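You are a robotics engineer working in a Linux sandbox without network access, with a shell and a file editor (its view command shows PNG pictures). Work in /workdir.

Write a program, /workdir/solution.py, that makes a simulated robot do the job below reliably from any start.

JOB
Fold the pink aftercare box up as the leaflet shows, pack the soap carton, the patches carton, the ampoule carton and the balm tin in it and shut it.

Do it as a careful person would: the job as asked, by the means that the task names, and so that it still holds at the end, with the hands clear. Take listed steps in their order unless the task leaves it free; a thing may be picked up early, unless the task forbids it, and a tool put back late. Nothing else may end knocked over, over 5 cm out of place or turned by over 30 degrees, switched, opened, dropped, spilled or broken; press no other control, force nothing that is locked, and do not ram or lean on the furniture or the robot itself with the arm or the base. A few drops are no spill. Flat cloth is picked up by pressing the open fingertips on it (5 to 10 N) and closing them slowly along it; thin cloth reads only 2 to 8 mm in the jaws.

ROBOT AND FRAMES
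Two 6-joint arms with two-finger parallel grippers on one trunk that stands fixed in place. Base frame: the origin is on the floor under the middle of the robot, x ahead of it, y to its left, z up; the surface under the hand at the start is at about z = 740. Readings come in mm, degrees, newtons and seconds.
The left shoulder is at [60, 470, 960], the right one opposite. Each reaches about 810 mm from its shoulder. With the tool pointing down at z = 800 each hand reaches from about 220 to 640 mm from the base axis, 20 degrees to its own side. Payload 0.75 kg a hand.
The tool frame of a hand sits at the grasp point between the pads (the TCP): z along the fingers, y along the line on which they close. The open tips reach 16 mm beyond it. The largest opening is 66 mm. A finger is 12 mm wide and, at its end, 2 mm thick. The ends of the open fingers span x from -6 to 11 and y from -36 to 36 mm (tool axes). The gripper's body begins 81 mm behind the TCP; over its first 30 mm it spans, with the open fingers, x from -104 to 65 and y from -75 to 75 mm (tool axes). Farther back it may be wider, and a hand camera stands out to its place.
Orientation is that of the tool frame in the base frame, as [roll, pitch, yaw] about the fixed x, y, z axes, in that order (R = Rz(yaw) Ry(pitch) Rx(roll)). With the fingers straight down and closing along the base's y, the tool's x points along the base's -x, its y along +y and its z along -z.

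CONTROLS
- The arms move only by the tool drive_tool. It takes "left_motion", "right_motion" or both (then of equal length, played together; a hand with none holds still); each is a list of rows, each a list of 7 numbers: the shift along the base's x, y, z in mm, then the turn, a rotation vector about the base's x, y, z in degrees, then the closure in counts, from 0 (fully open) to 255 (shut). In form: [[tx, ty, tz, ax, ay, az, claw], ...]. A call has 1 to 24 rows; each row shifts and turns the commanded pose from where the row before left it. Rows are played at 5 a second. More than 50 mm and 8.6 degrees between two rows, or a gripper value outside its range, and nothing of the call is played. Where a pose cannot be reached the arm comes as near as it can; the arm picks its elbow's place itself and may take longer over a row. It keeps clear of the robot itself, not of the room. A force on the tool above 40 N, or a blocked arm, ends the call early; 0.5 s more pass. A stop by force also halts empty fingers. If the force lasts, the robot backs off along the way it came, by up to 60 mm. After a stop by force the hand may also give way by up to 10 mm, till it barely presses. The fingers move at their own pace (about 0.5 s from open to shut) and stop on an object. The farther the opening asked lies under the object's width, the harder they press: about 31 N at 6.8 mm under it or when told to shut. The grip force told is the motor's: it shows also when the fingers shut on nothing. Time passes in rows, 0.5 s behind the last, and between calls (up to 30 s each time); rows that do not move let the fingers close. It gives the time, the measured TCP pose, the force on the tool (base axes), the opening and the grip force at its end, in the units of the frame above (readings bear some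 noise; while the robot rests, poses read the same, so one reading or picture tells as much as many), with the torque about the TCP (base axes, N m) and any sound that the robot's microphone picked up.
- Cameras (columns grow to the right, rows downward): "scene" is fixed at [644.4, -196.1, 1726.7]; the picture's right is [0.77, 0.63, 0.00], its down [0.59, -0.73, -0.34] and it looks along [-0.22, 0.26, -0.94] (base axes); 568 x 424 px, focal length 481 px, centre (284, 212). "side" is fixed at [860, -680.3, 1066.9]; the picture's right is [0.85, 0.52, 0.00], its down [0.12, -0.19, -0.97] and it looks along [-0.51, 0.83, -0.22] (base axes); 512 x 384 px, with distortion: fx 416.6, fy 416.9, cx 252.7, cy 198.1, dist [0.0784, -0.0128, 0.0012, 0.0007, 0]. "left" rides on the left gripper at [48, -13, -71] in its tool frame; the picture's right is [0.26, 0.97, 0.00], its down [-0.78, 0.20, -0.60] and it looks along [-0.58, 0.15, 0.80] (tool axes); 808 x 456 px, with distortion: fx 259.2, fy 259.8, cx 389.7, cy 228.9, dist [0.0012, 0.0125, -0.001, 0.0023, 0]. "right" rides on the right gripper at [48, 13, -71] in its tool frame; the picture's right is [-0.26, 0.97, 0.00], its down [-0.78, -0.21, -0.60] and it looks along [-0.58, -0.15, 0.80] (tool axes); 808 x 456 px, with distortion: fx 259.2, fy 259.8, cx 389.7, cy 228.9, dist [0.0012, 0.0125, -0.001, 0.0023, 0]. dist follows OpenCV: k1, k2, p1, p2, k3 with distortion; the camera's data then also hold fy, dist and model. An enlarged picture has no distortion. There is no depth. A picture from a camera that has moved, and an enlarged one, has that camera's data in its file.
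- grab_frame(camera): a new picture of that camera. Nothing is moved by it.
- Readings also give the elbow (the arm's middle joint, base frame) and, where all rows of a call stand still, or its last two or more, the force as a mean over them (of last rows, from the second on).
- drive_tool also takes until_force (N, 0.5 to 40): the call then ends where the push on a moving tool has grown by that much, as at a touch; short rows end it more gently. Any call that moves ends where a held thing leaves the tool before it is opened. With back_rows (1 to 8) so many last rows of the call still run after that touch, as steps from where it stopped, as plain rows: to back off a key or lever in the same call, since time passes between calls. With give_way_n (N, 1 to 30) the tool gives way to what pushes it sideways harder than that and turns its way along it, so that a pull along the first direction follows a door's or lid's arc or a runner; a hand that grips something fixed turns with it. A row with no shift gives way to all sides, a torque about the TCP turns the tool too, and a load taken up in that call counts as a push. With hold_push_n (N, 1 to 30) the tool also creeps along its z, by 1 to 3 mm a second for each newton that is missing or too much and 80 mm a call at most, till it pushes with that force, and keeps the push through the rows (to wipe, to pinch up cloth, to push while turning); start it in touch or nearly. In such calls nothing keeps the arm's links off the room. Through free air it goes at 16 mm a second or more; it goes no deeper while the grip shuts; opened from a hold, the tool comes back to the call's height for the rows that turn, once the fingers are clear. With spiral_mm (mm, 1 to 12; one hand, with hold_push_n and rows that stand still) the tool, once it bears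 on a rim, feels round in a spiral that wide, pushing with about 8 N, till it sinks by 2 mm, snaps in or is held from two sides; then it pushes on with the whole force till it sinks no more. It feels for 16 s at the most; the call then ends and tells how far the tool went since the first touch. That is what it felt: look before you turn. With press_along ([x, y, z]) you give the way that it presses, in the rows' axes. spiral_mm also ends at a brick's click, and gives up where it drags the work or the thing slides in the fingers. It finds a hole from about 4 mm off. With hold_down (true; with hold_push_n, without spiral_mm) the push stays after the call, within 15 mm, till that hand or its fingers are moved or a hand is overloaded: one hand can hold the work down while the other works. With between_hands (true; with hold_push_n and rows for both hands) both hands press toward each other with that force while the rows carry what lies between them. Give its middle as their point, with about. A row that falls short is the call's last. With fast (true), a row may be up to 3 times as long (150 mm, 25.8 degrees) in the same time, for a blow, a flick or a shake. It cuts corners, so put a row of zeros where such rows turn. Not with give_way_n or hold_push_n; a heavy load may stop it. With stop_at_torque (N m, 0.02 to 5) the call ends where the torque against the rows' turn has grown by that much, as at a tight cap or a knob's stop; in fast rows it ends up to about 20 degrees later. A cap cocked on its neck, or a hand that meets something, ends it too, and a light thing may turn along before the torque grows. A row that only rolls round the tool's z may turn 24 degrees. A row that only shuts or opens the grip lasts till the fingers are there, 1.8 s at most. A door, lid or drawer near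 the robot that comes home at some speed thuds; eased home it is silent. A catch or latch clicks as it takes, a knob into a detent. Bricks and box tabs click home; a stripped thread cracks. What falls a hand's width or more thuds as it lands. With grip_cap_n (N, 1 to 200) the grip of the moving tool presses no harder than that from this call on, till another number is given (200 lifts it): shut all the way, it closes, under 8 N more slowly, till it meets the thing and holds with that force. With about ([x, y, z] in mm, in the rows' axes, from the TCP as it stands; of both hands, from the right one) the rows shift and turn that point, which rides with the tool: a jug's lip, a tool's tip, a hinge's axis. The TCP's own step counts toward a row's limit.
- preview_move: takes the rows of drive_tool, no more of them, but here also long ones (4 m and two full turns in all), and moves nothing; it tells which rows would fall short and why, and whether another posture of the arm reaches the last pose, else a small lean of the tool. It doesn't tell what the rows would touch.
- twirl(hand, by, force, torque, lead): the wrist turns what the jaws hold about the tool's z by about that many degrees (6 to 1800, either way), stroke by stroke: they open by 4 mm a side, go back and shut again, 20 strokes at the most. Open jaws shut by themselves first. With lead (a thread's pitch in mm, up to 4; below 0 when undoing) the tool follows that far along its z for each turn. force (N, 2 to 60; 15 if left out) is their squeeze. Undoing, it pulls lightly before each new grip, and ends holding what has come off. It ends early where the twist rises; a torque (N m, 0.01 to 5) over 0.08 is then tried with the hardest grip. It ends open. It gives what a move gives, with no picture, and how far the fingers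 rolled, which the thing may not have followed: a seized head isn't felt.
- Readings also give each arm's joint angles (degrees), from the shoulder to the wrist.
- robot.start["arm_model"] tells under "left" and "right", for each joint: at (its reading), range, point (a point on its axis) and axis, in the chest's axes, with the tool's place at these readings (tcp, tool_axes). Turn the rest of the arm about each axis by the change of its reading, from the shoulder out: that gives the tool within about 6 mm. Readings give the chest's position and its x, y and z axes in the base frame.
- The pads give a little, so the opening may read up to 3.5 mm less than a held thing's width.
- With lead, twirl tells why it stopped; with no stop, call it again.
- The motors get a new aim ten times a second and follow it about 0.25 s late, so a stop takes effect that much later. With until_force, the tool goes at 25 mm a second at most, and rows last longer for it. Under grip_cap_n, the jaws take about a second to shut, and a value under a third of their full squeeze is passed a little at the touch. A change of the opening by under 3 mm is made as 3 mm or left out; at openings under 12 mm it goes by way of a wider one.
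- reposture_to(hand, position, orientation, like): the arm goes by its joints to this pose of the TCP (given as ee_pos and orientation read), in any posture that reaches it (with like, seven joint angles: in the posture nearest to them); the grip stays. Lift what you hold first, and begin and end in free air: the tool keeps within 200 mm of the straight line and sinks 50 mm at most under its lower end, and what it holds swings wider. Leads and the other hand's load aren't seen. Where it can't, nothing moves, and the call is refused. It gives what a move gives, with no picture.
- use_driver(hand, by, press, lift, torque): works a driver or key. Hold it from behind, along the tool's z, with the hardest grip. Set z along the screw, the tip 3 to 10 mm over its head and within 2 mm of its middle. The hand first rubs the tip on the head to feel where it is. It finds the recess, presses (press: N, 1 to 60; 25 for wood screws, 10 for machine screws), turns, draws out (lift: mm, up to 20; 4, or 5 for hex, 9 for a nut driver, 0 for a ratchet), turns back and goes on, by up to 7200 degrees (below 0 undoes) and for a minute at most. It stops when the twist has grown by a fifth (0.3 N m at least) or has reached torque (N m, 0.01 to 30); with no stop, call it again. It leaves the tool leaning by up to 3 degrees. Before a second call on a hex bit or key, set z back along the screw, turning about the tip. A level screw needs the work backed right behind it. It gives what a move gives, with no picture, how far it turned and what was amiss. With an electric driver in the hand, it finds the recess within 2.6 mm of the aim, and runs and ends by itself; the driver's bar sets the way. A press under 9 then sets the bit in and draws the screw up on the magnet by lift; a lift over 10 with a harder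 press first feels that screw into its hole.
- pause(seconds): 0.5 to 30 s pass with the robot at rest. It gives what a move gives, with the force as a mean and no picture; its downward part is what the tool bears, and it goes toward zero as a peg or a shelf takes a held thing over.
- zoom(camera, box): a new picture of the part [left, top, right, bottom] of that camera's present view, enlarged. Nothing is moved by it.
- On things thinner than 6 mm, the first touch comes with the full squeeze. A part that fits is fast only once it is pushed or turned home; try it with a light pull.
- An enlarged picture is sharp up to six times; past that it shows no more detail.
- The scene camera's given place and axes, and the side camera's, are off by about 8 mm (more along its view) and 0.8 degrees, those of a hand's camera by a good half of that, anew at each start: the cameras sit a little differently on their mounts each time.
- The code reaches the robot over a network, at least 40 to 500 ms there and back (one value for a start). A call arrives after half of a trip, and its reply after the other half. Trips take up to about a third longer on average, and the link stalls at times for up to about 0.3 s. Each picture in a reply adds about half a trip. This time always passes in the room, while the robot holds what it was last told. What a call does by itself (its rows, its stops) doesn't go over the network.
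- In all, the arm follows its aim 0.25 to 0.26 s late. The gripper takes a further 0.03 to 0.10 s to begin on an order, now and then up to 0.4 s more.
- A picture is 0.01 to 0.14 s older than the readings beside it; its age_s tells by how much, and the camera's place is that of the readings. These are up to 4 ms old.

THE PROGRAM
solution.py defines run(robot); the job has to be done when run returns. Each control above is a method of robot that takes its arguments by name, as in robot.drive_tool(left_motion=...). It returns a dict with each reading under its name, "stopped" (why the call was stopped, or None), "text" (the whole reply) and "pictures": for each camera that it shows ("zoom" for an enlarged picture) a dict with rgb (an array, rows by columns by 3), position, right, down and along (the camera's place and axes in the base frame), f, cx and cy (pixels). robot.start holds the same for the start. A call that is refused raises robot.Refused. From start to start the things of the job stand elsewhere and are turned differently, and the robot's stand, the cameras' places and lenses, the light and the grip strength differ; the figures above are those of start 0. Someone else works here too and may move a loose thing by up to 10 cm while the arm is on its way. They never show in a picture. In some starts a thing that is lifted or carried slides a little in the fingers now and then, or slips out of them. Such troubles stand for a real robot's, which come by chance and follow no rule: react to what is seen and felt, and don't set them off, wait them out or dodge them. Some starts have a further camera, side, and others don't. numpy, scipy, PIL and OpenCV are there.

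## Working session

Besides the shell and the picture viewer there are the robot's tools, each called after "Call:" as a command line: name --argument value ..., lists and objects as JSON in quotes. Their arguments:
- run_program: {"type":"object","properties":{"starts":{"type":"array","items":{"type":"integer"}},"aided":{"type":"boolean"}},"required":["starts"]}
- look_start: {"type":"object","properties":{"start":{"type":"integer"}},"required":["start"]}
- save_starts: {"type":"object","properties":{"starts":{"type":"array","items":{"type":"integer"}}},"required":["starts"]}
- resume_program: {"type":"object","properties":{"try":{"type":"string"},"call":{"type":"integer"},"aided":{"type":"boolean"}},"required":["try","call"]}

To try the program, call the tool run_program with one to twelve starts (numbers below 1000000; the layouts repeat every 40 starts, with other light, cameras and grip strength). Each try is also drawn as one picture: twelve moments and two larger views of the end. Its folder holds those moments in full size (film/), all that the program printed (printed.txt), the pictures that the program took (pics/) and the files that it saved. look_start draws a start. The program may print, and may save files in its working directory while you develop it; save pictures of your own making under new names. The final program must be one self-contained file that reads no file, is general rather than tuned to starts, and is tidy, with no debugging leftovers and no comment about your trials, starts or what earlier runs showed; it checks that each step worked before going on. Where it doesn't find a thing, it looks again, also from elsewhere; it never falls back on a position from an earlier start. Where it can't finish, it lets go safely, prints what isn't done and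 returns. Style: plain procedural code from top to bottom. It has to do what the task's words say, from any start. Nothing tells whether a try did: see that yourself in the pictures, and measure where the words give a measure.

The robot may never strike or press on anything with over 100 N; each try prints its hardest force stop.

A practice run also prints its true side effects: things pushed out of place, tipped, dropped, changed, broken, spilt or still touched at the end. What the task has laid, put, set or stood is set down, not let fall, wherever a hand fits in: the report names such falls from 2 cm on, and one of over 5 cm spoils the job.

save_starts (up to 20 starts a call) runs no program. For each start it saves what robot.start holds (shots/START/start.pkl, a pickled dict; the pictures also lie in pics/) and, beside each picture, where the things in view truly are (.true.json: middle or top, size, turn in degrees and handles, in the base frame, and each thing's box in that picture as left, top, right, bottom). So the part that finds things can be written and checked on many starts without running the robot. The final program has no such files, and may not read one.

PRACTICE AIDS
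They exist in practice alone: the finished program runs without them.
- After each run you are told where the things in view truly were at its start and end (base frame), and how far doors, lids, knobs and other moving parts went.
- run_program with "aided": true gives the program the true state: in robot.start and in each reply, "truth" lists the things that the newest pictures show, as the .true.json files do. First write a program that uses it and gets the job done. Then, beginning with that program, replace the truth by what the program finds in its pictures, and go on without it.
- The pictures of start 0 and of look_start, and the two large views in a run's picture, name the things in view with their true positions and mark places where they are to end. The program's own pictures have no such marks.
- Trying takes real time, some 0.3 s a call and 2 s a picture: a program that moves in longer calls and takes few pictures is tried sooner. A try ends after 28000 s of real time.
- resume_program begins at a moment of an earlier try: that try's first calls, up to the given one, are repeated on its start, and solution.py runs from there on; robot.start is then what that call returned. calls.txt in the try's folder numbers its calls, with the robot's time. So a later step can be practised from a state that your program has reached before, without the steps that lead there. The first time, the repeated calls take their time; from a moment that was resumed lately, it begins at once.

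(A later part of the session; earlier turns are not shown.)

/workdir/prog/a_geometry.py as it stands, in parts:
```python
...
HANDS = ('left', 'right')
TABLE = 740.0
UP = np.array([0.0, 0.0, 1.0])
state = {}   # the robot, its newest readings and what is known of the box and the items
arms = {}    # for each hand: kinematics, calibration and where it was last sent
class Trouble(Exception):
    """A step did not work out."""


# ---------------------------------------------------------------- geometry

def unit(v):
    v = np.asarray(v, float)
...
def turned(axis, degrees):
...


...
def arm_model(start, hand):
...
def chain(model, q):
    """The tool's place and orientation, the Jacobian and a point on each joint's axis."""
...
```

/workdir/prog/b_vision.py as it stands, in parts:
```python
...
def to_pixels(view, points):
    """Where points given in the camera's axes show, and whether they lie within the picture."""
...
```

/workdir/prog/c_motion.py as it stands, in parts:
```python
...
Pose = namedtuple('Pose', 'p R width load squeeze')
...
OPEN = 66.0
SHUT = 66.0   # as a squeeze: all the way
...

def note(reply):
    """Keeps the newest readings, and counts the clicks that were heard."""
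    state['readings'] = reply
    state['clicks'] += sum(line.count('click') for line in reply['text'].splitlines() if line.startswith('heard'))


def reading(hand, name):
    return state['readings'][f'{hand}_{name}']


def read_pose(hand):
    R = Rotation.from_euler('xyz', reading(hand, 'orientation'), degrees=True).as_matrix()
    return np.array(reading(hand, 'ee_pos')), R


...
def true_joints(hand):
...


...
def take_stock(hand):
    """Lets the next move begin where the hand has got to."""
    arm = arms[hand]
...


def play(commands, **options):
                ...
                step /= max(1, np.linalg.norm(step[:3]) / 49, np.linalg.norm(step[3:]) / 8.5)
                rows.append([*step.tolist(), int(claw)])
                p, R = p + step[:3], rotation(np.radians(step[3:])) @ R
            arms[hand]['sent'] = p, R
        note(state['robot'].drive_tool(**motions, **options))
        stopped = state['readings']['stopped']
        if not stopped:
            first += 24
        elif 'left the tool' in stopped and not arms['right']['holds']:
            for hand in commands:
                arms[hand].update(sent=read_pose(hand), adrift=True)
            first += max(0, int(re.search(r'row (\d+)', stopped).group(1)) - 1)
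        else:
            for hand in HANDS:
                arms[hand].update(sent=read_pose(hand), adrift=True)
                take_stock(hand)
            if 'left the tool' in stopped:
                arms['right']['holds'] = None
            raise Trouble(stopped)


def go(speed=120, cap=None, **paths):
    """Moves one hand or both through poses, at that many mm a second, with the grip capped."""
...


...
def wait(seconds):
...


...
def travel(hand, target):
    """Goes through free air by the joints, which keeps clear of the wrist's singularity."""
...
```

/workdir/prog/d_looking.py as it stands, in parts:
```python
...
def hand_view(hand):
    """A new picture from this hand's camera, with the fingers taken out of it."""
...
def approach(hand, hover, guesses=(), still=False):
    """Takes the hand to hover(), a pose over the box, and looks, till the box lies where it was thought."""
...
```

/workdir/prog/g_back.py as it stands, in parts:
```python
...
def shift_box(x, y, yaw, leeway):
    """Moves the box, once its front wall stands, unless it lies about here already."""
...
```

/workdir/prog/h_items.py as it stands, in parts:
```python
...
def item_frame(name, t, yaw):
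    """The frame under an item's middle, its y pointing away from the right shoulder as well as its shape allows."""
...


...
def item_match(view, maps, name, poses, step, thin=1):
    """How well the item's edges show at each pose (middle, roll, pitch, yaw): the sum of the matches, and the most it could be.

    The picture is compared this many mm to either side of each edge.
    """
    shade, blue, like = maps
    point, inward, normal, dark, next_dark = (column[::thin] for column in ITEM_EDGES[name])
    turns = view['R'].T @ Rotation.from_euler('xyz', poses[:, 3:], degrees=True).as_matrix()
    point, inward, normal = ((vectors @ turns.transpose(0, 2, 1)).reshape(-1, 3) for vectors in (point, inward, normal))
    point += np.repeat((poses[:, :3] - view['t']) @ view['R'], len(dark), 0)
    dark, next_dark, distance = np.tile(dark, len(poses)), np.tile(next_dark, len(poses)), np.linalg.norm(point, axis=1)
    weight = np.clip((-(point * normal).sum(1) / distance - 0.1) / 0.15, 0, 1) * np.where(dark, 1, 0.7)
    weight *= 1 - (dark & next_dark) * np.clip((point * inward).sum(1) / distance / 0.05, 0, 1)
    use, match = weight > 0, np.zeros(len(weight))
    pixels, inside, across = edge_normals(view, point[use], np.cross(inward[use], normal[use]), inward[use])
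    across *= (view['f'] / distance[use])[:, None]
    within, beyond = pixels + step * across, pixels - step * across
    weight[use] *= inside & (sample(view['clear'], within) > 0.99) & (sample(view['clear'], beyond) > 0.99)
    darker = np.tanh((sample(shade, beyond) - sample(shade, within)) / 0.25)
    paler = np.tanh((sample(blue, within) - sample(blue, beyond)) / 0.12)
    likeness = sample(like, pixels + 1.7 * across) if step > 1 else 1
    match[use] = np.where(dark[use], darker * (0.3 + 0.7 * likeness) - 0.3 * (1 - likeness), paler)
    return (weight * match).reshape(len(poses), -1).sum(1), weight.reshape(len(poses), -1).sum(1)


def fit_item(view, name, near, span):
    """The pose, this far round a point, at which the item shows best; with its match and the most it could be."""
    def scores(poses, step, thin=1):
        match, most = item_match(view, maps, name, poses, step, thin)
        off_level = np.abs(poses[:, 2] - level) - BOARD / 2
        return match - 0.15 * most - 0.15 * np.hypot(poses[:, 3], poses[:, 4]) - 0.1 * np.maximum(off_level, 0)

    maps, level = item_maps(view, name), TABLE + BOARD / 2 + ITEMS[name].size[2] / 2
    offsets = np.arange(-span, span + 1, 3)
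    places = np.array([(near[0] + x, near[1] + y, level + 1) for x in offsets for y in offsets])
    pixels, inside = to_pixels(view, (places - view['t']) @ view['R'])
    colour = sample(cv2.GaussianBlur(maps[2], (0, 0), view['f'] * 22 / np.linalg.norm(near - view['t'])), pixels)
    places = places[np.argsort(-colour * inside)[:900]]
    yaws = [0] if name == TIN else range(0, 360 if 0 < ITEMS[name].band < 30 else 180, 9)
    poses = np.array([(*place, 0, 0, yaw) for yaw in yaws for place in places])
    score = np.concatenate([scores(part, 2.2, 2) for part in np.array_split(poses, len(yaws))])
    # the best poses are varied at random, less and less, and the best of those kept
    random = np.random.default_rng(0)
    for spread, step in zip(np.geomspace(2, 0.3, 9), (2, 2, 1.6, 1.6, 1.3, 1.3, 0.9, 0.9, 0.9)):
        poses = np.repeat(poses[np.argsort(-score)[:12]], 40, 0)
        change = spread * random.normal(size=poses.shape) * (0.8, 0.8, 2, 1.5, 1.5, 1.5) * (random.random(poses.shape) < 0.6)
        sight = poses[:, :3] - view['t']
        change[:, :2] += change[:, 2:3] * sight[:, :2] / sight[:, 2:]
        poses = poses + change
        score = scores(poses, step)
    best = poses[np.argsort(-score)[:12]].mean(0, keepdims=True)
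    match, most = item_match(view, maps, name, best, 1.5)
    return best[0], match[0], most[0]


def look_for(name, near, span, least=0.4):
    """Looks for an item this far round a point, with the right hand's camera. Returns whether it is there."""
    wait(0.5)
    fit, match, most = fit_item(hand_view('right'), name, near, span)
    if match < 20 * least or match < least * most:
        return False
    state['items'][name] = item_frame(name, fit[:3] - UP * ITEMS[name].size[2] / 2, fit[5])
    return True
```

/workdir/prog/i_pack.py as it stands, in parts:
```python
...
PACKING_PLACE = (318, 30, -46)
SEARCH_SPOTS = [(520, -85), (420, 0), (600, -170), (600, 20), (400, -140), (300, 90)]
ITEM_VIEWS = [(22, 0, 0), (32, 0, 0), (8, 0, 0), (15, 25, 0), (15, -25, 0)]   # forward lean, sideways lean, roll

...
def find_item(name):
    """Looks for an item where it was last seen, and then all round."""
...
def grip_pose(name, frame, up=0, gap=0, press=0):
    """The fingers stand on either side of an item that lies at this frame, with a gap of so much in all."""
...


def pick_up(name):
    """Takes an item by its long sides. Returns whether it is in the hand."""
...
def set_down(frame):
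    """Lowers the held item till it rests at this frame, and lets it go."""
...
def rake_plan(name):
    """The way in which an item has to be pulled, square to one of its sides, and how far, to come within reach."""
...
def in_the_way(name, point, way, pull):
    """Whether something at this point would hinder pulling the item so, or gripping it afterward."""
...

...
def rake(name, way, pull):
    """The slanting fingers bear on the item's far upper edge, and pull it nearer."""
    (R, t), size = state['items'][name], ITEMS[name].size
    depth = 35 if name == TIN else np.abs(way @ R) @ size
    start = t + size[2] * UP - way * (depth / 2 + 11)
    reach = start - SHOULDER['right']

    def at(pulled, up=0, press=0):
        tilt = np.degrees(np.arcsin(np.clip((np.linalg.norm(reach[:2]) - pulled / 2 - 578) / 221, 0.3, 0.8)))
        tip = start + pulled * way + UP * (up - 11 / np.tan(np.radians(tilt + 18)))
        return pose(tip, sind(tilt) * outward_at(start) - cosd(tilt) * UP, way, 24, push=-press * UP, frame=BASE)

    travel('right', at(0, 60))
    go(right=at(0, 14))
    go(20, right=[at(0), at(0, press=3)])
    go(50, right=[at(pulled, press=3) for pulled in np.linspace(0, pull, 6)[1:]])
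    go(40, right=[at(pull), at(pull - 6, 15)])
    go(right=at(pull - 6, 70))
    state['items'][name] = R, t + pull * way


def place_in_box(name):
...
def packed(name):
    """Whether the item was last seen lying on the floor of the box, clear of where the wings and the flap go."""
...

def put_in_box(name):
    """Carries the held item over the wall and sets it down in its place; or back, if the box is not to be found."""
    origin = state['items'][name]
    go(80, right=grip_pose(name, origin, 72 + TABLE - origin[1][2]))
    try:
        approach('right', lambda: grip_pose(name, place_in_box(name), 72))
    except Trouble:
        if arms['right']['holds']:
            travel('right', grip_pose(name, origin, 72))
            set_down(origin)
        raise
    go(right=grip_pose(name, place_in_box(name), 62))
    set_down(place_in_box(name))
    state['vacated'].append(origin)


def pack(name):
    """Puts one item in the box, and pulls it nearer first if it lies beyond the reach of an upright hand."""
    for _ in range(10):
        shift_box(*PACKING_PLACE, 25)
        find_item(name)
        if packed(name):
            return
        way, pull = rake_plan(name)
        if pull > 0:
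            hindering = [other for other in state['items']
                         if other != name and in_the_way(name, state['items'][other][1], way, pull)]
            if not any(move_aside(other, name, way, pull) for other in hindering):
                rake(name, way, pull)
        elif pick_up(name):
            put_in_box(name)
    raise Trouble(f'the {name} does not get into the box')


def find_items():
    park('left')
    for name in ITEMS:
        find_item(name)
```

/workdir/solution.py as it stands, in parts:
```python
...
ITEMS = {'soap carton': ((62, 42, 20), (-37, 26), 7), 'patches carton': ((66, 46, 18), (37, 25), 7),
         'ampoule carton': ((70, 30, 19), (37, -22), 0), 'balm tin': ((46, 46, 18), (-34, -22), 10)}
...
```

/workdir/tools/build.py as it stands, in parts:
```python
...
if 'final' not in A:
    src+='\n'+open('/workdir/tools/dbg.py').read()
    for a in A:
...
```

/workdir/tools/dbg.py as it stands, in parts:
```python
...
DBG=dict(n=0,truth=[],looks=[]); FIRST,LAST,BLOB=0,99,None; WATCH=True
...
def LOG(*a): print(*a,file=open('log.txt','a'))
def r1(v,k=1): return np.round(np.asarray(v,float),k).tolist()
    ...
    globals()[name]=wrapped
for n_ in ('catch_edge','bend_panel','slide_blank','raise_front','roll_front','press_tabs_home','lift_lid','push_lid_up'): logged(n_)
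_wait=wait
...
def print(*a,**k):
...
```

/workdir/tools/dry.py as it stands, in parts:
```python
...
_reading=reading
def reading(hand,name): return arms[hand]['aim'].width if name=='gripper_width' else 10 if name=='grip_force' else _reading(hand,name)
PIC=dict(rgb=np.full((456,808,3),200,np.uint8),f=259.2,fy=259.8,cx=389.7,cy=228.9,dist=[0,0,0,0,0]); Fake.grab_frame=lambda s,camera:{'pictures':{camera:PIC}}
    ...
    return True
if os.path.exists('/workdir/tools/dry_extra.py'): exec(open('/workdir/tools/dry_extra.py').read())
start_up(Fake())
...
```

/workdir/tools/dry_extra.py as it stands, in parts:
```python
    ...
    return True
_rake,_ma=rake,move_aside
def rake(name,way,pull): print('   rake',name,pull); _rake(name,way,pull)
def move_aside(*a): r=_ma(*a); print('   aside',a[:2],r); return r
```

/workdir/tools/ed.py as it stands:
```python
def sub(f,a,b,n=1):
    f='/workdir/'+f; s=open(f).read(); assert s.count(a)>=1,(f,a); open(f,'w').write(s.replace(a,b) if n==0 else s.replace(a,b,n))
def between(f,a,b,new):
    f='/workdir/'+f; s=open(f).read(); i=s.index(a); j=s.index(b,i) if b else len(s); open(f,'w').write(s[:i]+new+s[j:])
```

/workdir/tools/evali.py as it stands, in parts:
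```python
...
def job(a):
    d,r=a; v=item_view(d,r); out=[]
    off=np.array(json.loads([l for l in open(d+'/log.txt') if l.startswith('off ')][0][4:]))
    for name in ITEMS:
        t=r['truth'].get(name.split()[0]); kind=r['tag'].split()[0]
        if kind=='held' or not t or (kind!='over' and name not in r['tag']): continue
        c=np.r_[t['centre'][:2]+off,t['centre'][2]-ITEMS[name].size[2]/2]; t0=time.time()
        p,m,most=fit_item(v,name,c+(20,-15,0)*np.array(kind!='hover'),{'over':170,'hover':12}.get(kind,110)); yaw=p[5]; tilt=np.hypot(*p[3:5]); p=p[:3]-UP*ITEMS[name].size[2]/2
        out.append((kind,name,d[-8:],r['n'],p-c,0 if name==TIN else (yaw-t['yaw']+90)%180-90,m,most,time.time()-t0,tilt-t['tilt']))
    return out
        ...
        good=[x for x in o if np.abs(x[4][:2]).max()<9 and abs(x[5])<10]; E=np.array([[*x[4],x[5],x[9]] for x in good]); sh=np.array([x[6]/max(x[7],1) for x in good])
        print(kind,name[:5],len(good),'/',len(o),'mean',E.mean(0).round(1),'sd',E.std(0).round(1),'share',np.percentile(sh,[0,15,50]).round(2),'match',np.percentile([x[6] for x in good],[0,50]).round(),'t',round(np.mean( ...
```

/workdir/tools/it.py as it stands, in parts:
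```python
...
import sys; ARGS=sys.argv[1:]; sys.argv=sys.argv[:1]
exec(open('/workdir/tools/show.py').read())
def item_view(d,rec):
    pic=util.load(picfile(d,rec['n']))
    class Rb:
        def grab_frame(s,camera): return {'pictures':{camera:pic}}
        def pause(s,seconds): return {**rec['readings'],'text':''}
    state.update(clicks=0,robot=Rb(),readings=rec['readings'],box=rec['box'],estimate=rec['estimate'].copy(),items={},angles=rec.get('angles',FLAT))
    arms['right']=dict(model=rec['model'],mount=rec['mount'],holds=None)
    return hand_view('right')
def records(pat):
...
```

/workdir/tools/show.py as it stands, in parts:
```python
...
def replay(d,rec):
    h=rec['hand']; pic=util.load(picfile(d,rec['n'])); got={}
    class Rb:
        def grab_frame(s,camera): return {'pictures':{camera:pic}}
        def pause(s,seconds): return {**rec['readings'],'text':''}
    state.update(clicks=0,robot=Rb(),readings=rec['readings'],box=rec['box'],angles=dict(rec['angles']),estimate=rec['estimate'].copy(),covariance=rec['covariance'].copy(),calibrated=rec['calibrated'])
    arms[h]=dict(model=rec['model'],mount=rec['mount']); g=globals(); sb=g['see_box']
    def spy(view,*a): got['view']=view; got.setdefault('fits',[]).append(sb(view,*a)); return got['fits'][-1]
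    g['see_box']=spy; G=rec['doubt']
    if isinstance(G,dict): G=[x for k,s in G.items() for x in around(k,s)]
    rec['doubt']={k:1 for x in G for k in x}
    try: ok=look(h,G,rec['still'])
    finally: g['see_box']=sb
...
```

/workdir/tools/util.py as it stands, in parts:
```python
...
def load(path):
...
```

```bash
cd /workdir && cat > /tmp/fp.py <<'E'
exec(open('/workdir/tools/it.py').read())
from multiprocessing import Pool
def job(a):
    d,r=a; v=item_view(d,r); out=[]
    for name in ITEMS:
        t=r['truth'].get(name.split()[0]); v2=dict(v)
        if t:
            c=np.array(t['centre']); P=np.array([(x,y,z) for x in(-40,40) for y in(-30,30) for z in (-12,12)])@turned(UP,t['yaw']).T+c
            m=np.zeros(v['clear'].shape,np.uint8); cv2.fillConvexPoly(m,cv2.convexHull(to_pixels(v,(P-v['t'])@v['R'])[0].round().astype(np.int32)),1); v2['clear']=v['clear']*(1-m)
        near=r['box'][1]+(40,-40,0) if 'tag' not in r else np.array([500,-60,740.])
        p,m,most=fit_item(v2,name,near,170); out.append((name,d[-12:],r['n'],m,most,p))
    return out
J=[(d,r) for d,r in records('058*') if r['tag'].split()[0] in('over','near')][::2]
for d in glob.glob('/workdir/runs/05[67]*'): J+=[(d,r) for r in pickle.load(open(d+'/looks.pkl','rb')) if r['hand']=='right' and r['calibrated']][::2]
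with Pool(2) as P: out=sum(P.map(job,J),[])
for name in ITEMS:
    o=sorted([x for x in out if x[0]==name and x[3]>6],key=lambda x:-x[3]/max(x[4],20))
    print(name,len(o),[(x[1][:3],x[1][-3:],x[2],round(x[3]),float(round(x[3]/x[4],2)),x[5][:2].round().tolist()) for x in o[:5]])
E
python3 /tmp/fp.py
```

```text
soap carton 29 [('058', '299', 68, 14, 0.43, [594.0, -94.0]), ('058', '127', 62, 14, 0.41, [623.0, -105.0]), ('058', '299', 62, 14, 0.39, [599.0, -89.0]), ('058', '127', 68, 14, 0.38, [618.0, -109.0]), ('058', '299', 53, 9, 0.37, [597.0, -94.0])]
patches carton 4 [('s/0', 'rt3', 215, 8, 0.33, [443.0, -80.0]), ('s/0', 'rt3', 252, 8, 0.3, [444.0, -80.0]), ('s/0', 'rt0', 532, 6, 0.78, [261.0, -92.0]), ('s/0', 'rt5', 216, 6, 0.26, [482.0, -87.0])]
ampoule carton 0 []
balm tin 0 []
```

```bash
cd /workdir && python3 - <<'E'
exec(open('/workdir/tools/ed.py').read())
sub('prog/h_items.py',"darker * (0.3 + 0.7 * likeness) - 0.3 * (1 - likeness), paler)","darker * (0.3 + 0.7 * likeness) - 0.3 * (1 - likeness) - 0.5 * wrong, paler)")
sub('prog/h_items.py',"    match[use] =","    wrong = darker * (likeness < 0.05) * (darker > 0)\n    match[use] =")
E
python3 /tmp/fp.py; python3 tools/evali.py '058*' | cut -c1-150
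```

```text
soap carton 12 [('058', '299', 68, 12, 0.36, [595.0, -94.0]), ('058', '299', 47, 12, 0.33, [591.0, -92.0]), ('s/0', 'rt6', 276, 6, 0.3, [553.0, -102.0]), ('058', '127', 68, 10, 0.27, [617.0, -109.0]), ('/05', 't41', 62, 7, 0.25, [620.0, -81.0])]
patches carton 1 [('s/0', 'rt0', 532, 6, 0.78, [261.0, -92.0])]
ampoule carton 0 []
balm tin 0 []
over soap  22 / 24 mean [ 0.9  1.2 -0.7  0.3  1.6] sd [1.9 1.6 1.7 1.  1. ] share [0.46 0.63 0.7 ] match [13. 27.] t 0.4 BAD [('start299', 53, 4, 0.36
over patch 23 / 24 mean [ 3.   2.5 -1.6 -0.   2.6] sd [2.5 1.9 2.4 1.1 1.9] share [0.28 0.39 0.45] match [ 8. 17.] t 0.6 BAD [('start256', 50, 12, 0.6
over ampou 23 / 24 mean [ 2.5  2.5 -2.2  0.6  3.1] sd [2.4 2.3 2.4 3.3 1.7] share [0.23 0.4  0.61] match [ 5. 13.] t 0.3 BAD [('start256', 50, 10, 0.4
over balm  18 / 24 mean [ 4.5  2.1 -5.1  0.   1. ] sd [2.2 1.5 2.3 0.  0.9] share [0.31 0.34 0.39] match [12. 15.] t 0.2 BAD [('start256', 47, 14, 0.3
near soap  8 / 8 mean [ 0.6  1.  -0.2  0.1  0.6] sd [1.4 1.2 0.4 0.4 0.3] share [0.67 0.81 0.82] match [24. 29.] t 0.4 BAD []
near patch 8 / 8 mean [ 0.9  1.5 -0.5 -0.3  1.7] sd [1.2 1.8 0.9 0.7 0.4] share [0.44 0.48 0.73] match [12. 20.] t 0.7 BAD []
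near ampou 8 / 8 mean [ 0.9  1.7 -0.5  0.2  0.4] sd [0.9 1.4 0.5 0.5 0.2] share [0.52 0.64 0.73] match [13. 19.] t 0.4 BAD []
near balm  8 / 8 mean [ 2.1  1.7 -1.7  0.   1.2] sd [1.9 1.6 0.9 0.  0.5] share [0.37 0.42 0.44] match [14. 17.] t 0.2 BAD []
hover soap  8 / 8 mean [-0.   2.3  0.9 -0.8  4.5] sd [1.4 1.1 0.9 0.4 0.7] share [0.56 0.58 0.62] match [13. 15.] t 0.2 BAD []
hover balm  8 / 8 mean [ 1.7  1.8 -1.9  0.   3.5] sd [1.6 1.5 1.5 0.  1.5] share [0.33 0.37 0.47] match [12. 17.] t 0.2 BAD []
dropped soap  6 / 7 mean [-1.2 -0.9 -1.6  0.3 -6.2] sd [1.8 1.1 1.9 1.6 5. ] share [0.25 0.32 0.47] match [ 9. 17.] t 0.4 BAD [('start342', 83, 5, 0.2
dropped balm  6 / 7 mean [ 1.6  1.3 -0.1  0.   2.1] sd [2.3 1.6 0.9 0.  0.7] share [0.39 0.4  0.42] match [15. 16.] t 0.2 BAD [('start299', 87, 0, 0.0
```

```bash
cd /workdir && python3 - <<'E'
exec(open('/workdir/tools/ed.py').read())
sub('prog/h_items.py'," - 0.5 * wrong, paler)",", paler)")
sub('prog/h_items.py',"    wrong = darker * (likeness < 0.05) * (darker > 0)\n","")
E
cat > /tmp/rv.py <<'E'
exec(open('/workdir/tools/it.py').read())
o=[]
for d,r in records('058*'):
    if r['tag'] not in('near patches carton','near balm tin') or 'patches' not in r['truth']: continue
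    v=item_view(d,r); c=np.array(r['truth']['patches']['centre']); o.append((r['tag'][5],round(fit_item(v,'patches carton',c,12)[1]),round(fit_item(v,'soap carton',c,12)[1])))
print(o)
E
python3 /tmp/rv.py
```

```text
[('p', 20, 14), ('b', 19, 14), ('p', 20, 13), ('b', 16, 13), ('p', 18, 12), ('b', 14, 11), ('p', 20, 11), ('b', 19, 12), ('p', 13, 14), ('b', 14, 14), ('p', 14, 14), ('b', 16, 12), ('p', 20, 13), ('b', 21, 10), ('p', 20, 12), ('b', 18, 12)]
```

```bash
cd /workdir && cat > /tmp/e8.py <<'E'
exec(open('/workdir/tools/ed.py').read())
f='prog/h_items.py'
sub(f,"""(middle, roll, pitch, yaw): the sum of the matches, and the most it could be.

    The picture is compared this many mm to either side of each edge.""","""(middle, roll, pitch, yaw), this many mm to either side of them.

    Returns the sum of the matches, the most it could be, and the part of it that has the item's colour.""")
sub(f,"use, match = weight > 0, np.zeros(len(weight))","use, match, coloured = weight > 0, np.zeros(len(weight)), np.zeros(len(weight))")
sub(f,"""    match[use] = np.where(dark[use], darker * (0.3 + 0.7 * likeness) - 0.3 * (1 - likeness), paler)
    return (weight * match).reshape(len(poses), -1).sum(1), weight.reshape(len(poses), -1).sum(1)""",
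"""    match[use] = np.where(dark[use], darker * (0.3 + 0.7 * likeness) - 0.3 * (1 - likeness), paler)
    coloured[use] = dark[use] * darker * likeness
    return [(weight * part).reshape(len(poses), -1).sum(1) for part in (match, 1, coloured)]""")
sub(f,"match, most = item_match(view, maps, name, poses, step, thin)","match, most, _ = item_match(view, maps, name, poses, step, thin)")
sub(f,"shows best; with its match and the most it could be.","shows best, and how well it matches there.")
sub(f,"""    match, most = item_match(view, maps, name, best, 1.5)
    return best[0], match[0], most[0]""","""    return best[0], *np.ravel(item_match(view, maps, name, best, 1.5))""")
between(f,'def look_for(',None,'''def look_for(name, near, span):
    """Looks for an item this far round a point, with the right hand's camera. Returns whether it is there."""
    wait(0.5)
    fit, match, most, coloured = fit_item(hand_view('right'), name, near, span)
    # from straight above the coloured sides may not show, but such looks only confirm a known place
    if match < max(7, 0.3 * most) or (coloured < 4 if span > 20 else match < 0.38 * most):
        return False
    state['items'][name] = item_frame(name, fit[:3] - UP * ITEMS[name].size[2] / 2, fit[5])
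    return True
''')
sub('tools/evali.py',"p,m,most=fit_item","p,m,most,col=fit_item")
sub('tools/evali.py',"tilt-t['tilt']))","tilt-t['tilt'],col))")
sub('tools/evali.py',"'t',round(np.mean([x[8] for x in o]),1)","'col',np.percentile([x[10] for x in good],[0,50]).round()")
E
python3 /tmp/e8.py; sed -i 's/p,m,most=fit_item(v2,name,near,170); out.append((name,d\[-12:\],r\[.n.\],m,most,p))/p,m,most,col=fit_item(v2,name,near,170); out.append((name,d[-12:],r["n"],m,most,np.r_[col,0]))/' /tmp/fp.py; python3 /tmp/fp.py; python3 tools/evali.py '058*' | sed 's/mean.*share/share/' | cut -c1-110
cat > /tmp/mv.py <<'E'
exec(open('/workdir/tools/it.py').read())
# hover looks with a wrong belief: does the confirmation reject them?
for d,r in records('058*'):
    if not r['tag'].startswith('hover'): continue
    name=r['tag'][6:]; v=item_view(d,r); t=r['truth'][name.split()[0]]; c=np.array(t['centre']); R=turned(UP,t['yaw']); o=[]
    for s in ((30,0),(-30,0),(0,30),(0,-30),(50,10),(-25,40)):
        p,m,most,col=fit_item(v,name,c+R[:,:2]@s,12)
        if m>=max(7,.38*most): o.append((s,round(m),round(most),round(np.linalg.norm(p[:2]-c[:2]))))
    if o: print(d[-4:],name,o)
E
python3 /tmp/mv.py
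```

```text
soap carton 29 [('058', '299', 68, 14, 0.43, [1.0, 0.0]), ('058', '127', 62, 14, 0.41, [2.0, 0.0]), ('058', '299', 62, 14, 0.39, [2.0, 0.0]), ('058', '127', 68, 14, 0.38, [1.0, 0.0]), ('058', '299', 53, 9, 0.37, [2.0, 0.0])]
patches carton 4 [('s/0', 'rt3', 215, 8, 0.33, [0.0, 0.0]), ('s/0', 'rt3', 252, 8, 0.3, [0.0, 0.0]), ('s/0', 'rt0', 532, 6, 0.78, [0.0, 0.0]), ('s/0', 'rt5', 216, 6, 0.26, [0.0, 0.0])]
ampoule carton 0 []
balm tin 0 []
over soap  22 / 24 share [0.46 0.63 0.7 ] match [13. 27.] col [ 8. 15.] BAD [('start299', 53, 9, 0.38), ('_sta
over patch 24 / 24 share [0.35 0.41 0.46] match [ 9. 16.] col [ 1. 11.] BAD []
over ampou 24 / 24 share [0.42 0.48 0.62] match [ 9. 14.] col [ 9. 14.] BAD []
over balm  24 / 24 share [0.38 0.44 0.48] match [15. 19.] col [1. 3.] BAD []
near soap  8 / 8 share [0.67 0.81 0.82] match [24. 29.] col [16. 16.] BAD []
near patch 8 / 8 share [0.49 0.52 0.73] match [13. 20.] col [ 5. 11.] BAD []
near ampou 8 / 8 share [0.58 0.7  0.76] match [15. 20.] col [15. 20.] BAD []
near balm  8 / 8 share [0.51 0.54 0.56] match [20. 22.] col [4. 6.] BAD []
hover soap  8 / 8 share [0.58 0.61 0.64] match [13. 15.] col [1. 3.] BAD []
hover balm  8 / 8 share [0.44 0.45 0.51] match [16. 19.] col [2. 4.] BAD []
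dropped soap  7 / 7 share [0.33 0.33 0.5 ] match [12. 18.] col [0. 6.] BAD []
dropped balm  6 / 7 share [0.42 0.43 0.46] match [16. 18.] col [2. 4.] BAD [('start299', 87, 0, 0.0)]
t127 soap carton [((-30, 0), 11, 17, 19), ((0, -30), 10, 15, 31)]
t170 soap carton [((-30, 0), 11, 17, 22)]
t213 soap carton [((-30, 0), 11, 17, 14), ((0, -30), 10, 17, 27)]
t256 soap carton [((-30, 0), 11, 17, 15), ((0, -30), 9, 15, 27), ((-25, 40), 7, 17, 34)]
t342 soap carton [((30, 0), 9, 21, 28), ((-30, 0), 10, 17, 20)]
rt41 soap carton [((-30, 0), 10, 17, 17), ((0, 30), 9, 22, 11), ((0, -30), 10, 16, 29)]
rt84 soap carton [((-30, 0), 10, 17, 19), ((0, -30), 10, 16, 31)]
```

```bash
cd /workdir && cat > /tmp/e9.py <<'E'
exec(open('/workdir/tools/ed.py').read())
f='prog/h_items.py'
between(f,'def look_for(',None,'''def look_for(name, near, span):
    """Looks for an item this far round a point, with the right hand's camera. Returns whether it is there."""
    wait(0.5)
    view = hand_view('right')
    fit, match, most, coloured = fit_item(view, name, near, span)
    if match < max(8, 0.3 * most):
        return False
    rivals = [fit_item(view, other, fit[:3], 6) for other in ITEMS if other != name]
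    if any(rival[1] + rival[3] > match + coloured for rival in rivals):
        return False
    state['items'][name] = item_frame(name, fit[:3] - UP * ITEMS[name].size[2] / 2, fit[5])
    return True


def still_there(name):
    """Looks from where the hand is whether an item lies where it was last seen, and refines its place."""
    before = state['items'][name]
    if look_for(name, before[1], 42) and np.linalg.norm((state['items'][name][1] - before[1])[:2]) < 8:
        return True
    state['items'][name] = before
    return False
''')
f='prog/i_pack.py'
between(f,'def pick_up(','def set_down(','''def pick_up(name):
    """Takes an item by its long sides. Returns whether it is in the hand."""
    travel('right', grip_pose(name, state['items'][name], 50, OPEN))
    if not still_there(name):
        return False
    frame = state['items'][name]
    go(70, right=[grip_pose(name, frame, 20, 16), grip_pose(name, frame, 0, 16)])
    # a finger that has come down on something leaves the hand too high
    if chain(arms['right']['model'], true_joints('right'))[0][2] - arms['right']['aim'].p[2] < 4.5:
        go(60, cap=10, right=[grip_pose(name, frame)._replace(squeeze=SHUT)] * 5)
        if abs(reading('right', 'gripper_width') - ITEMS[name].size[1]) < 5:
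            arms['right']['holds'] = name
            return True
    go(60, right=[grip_pose(name, frame, 0, 16)] * 3 + [grip_pose(name, frame, 80, 16)])
    return False


''')
E
python3 /tmp/e9.py; cat > /tmp/mv.py <<'E'
exec(open('/workdir/tools/it.py').read())
from multiprocessing import Pool
def job(a):
    d,r=a; kind=r['tag'].split()[0]; o=[]
    if kind in('held','over'): return []
    name=r['tag'][len(kind)+1:]; v=item_view(d,r); t=r['truth'].get(name.split()[0])
    if not t: return []
    c=np.array(t['centre'])-(0,0,9); R=turned(UP,t['yaw'])
    if kind=='hover':
        for s in ((0,0),(30,0),(-30,0),(0,30),(0,-30),(50,10),(-25,60)):
            state['items'][name]=(R,c+R[:,:2]@s)
            if still_there(name)!=(s==(0,0)): o.append((d[-4:],r['tag'],s))
    else:
        if not look_for(name,c,110): o.append((d[-4:],r['tag'],'missed'))
        if name=='patches carton' and look_for('soap carton',c,30): o.append((d[-4:],'soap on patches'))
    return o
with Pool(2) as P: print(sum(P.map(job,list(records('058*'))),[]))
E
python3 /tmp/mv.py
```

```text
[('t299', 'dropped balm tin', 'missed')]
```

```bash
cd /workdir && cat > /tmp/e10.py <<'E'
exec(open('/workdir/tools/ed.py').read())
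sub('prog/a_geometry.py','''    """A step did not work out."""
''','''    """A step did not work out."""


class Slip(Trouble):
    """A held item has slipped out of the fingers."""
''')
f='prog/c_motion.py'
sub(f,"""            if 'left the tool' in stopped:
                arms['right']['holds'] = None
            raise Trouble(stopped)
""","""            check_hold()
            if 'left the tool' not in stopped:
                raise Trouble(stopped)
""")
sub(f,"""        elif 'left the tool' in stopped and not arms['right']['holds']:
            for hand in commands:
                arms[hand].update(sent=read_pose(hand), adrift=True)
            first += max(0, int(re.search(r'row (\\d+)', stopped).group(1)) - 1)
        else:
            for hand in HANDS:
                arms[hand].update(sent=read_pose(hand), adrift=True)
                take_stock(hand)
            check_hold()
            if 'left the tool' not in stopped:
                raise Trouble(stopped)
""","""        elif 'left the tool' in stopped:
            for hand in commands:
                arms[hand].update(sent=read_pose(hand), adrift=True)
            first += max(0, int(re.search(r'row (\\d+)', stopped).group(1)) - 1)
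            if arms['right']['holds']:
                wait(1)
        else:
            for hand in HANDS:
                arms[hand].update(sent=read_pose(hand), adrift=True)
                take_stock(hand)
            raise Trouble(stopped)
""")
between(f,'def note(','def reading(','''def note(reply):
    """Keeps the newest readings, counts the clicks that were heard, and notices when a held item is gone."""
    state['readings'] = reply
    state['clicks'] += sum(line.count('click') for line in reply['text'].splitlines() if line.startswith('heard'))
    name = arms['right']['holds']
    if name and reading('right', 'gripper_width') < 8:
        arms['right'].update(holds=None, sent=read_pose('right'), adrift=True)
        take_stock('right')
        state['items'][name] = state['items'][name][0], np.array([*read_pose('right')[0][:2], TABLE])
        raise Slip(f'the {name} has slipped out of the fingers')


''')
sub(f,"""    for hand in HANDS:
        side = 1 if hand == 'left' else -1
        arm = arms[hand] = dict(model=arm_model(robot.start, hand), way=np.zeros(6), holds=None)
""","""    arms.update({hand: dict(model=arm_model(robot.start, hand), way=np.zeros(6), holds=None) for hand in HANDS})
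    for hand, arm in arms.items():
        side = 1 if hand == 'left' else -1
""")
f='prog/i_pack.py'
sub(f,"ITEM_VIEWS = [(22, 0, 0), (32, 0, 0), (8, 0, 0), (15, 25, 0), (15, -25, 0)]   # forward lean, sideways lean, roll","# forward lean, sideways lean and roll for looks at an item\nITEM_VIEWS = [(22, 0, 0), (32, 0, 0), (6, 0, 0), (-10, 0, 0), (15, 25, 0), (15, -25, 0)]")
sub(f,"    travel('right', at(0, 60))\n","    travel('right', at(0, 50)._replace(width=OPEN))\n    if not still_there(name):\n        return\n")
between(f,'def put_in_box(','def find_items(','''def put_in_box(name):
    """Carries the held item over the wall and sets it down in its place; or back, if the box is not to be found."""
    origin = state['items'][name]
    go(80, right=grip_pose(name, origin, 72 + TABLE - origin[1][2]))
    try:
        approach('right', lambda: grip_pose(name, place_in_box(name), 72))
    except Trouble:
        if arms['right']['holds']:
            travel('right', grip_pose(name, origin, 72))
            set_down(origin)
        raise
    go(right=grip_pose(name, place_in_box(name), 62))
    set_down(place_in_box(name))
    state['vacated'].append(origin)


def bring_nearer(name):
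    """Pulls an item toward the robot, unless another has to be moved out of its way first."""
    way, pull = rake_plan(name)
    hindering = [other for other, (_, t) in state['items'].items() if other != name and in_the_way(name, t, way, pull)]
    if not any(move_aside(other, name, way, pull) for other in hindering):
        rake(name, way, pull)


def pack(name):
    """Puts one item in the box, and pulls it nearer first if it lies beyond the reach of an upright hand."""
    for _ in range(12):
        shift_box(*PACKING_PLACE, 25)
        find_item(name)
        if packed(name):
            return
        try:
            if rake_plan(name)[1] > 0:
                bring_nearer(name)
            elif pick_up(name):
                put_in_box(name)
                if still_there(name) and packed(name):
                    return
        except Slip as slip:
            print(f'Trying again: {slip}')
    raise Trouble(f'the {name} does not get into the box')


''')
sub('tools/dbg.py',"for n_ in ('catch_edge',","""_fit_item,_look_for=fit_item,look_for; DBG['items']=[]
def fit_item(view,name,near,span):
    r=_fit_item(view,name,near,span)
    if span>6: DBG['ifit']=r
    return r
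def look_for(name,near,span):
    ok=_look_for(name,near,span); p,m,most,col=DBG['ifit']; T=DBG['truth']; t=T.get(name.split()[0]); f=sys._getframe(1)
    while f.f_code.co_name in('still_there','<genexpr>','wrapped'): f=f.f_back
    DBG['items'].append(dict(tag=f.f_code.co_name+' '+name,name=name,near=near,span=span,n=DBG['pic'],truth=T,box=state['box'],angles=dict(state['angles']),estimate=state['estimate'].copy(),mount=arms['right']['mount'],model=arms['right']['model'],readings={k:x for k,x in state['readings'].items() if k.startswith('right')})); pickle.dump(DBG['items'],open('items.pkl','wb'))
    LOG(' item',DBG['pic'],f.f_code.co_name,name[:4],'' if ok else 'FAILED',f'{m:.0f}/{most:.0f}/{col:.0f}','in box',r1((p[:3]-UP*ITEMS[name].size[2]/2-state['box'][1])@state['box'][0],0),'err',t and r1([*(p[:3]-t['centre']),(p[5]-t['yaw']+90)%180-90 if name!=TIN else 0],0),t and t['tilt'] or '')
    return ok
for n_ in ('pick_up','rake','move_aside','swing_lid_over','tuck_flap','catch_edge',""")
sub('tools/dry_extra.py',"_rake,_ma=","def still_there(name): return True\n_rake,_ma=")
sub('tools/dry.py',"def reading(hand,name): return arms[hand]['aim'].width if name=='gripper_width'","def reading(hand,name): return arms[hand].get('aim',Pose(0,0,66,0,0)).width if name=='gripper_width'")
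sub('tools/it.py',"arms['right']=dict(model=rec['model'],mount=rec['mount'],holds=None)","arms['right']=dict(model=rec['model'],mount=rec['mount'],holds=None)")
sub('tools/show.py',"arms[h]=dict(model=rec['model'],mount=rec['mount']);","arms['right']=dict(holds=None); arms[h]=dict(model=rec['model'],mount=rec['mount'],holds=None);")
E
python3 /tmp/e10.py; python3 tools/dry.py; BY=-33 BP=560,-100 python3 tools/dry.py | tail -9; BY=-65 BP=545,-70 python3 tools/dry.py | tail -9
```

```text
fold the front ears in 178 fold_ear<fold_front_ears r plat=4
roll the front wall in 247 press_tabs_home<fold_front l hands=13 | press_tabs_home<fold_front r hands=17
fold the back ears in 279 fold_ear<fold_back_ears l hands=17 | let_front_go<fold_back_ears r hands=20 | travel<park<fold_back_ears r hands=19
   aside ('balm tin', 'patches carton') True
   rake patches carton 80
pack the patches carton 510 travel<item_views<see_item r fly=6 | rake<rake<bring_nearer r lim1=3
   aside ('balm tin', 'ampoule carton') True
   rake ampoule carton 100
pack the ampoule carton 550 rake<rake<bring_nearer r lim1=4
pack the balm tin 566 set_down<put_in_box<pack r plat=14
shut the lid 605 swing_lid_over<shut_lid l body=0 | tuck_flap<shut_lid l body=1
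calls 605
   aside ('balm tin', 'patches carton') True
   rake patches carton 100
pack the patches carton 510 travel<item_views<see_item r fly=6 | travel<rake<rake r lim1=8 | rake<rake<bring_nearer r lim1=3
   aside ('balm tin', 'ampoule carton') True
   rake ampoule carton 85
pack the ampoule carton 550 rake<rake<bring_nearer r lim1=5
pack the balm tin 566 set_down<put_in_box<pack r plat=14
shut the lid 605 swing_lid_over<shut_lid l body=0 | tuck_flap<shut_lid l body=1
calls 605
   aside ('balm tin', 'patches carton') True
   rake patches carton 70
pack the patches carton 510 travel<item_views<see_item r fly=8 | rake<rake<bring_nearer r lim1=4
   aside ('balm tin', 'ampoule carton') True
   rake ampoule carton 120
pack the ampoule carton 550 travel<item_views<see_item r fly=8 | rake<rake<bring_nearer r lim1=3
pack the balm tin 566 set_down<put_in_box<pack r plat=14
shut the lid 605 swing_lid_over<shut_lid l body=0 | tuck_flap<shut_lid l body=1
calls 605
```

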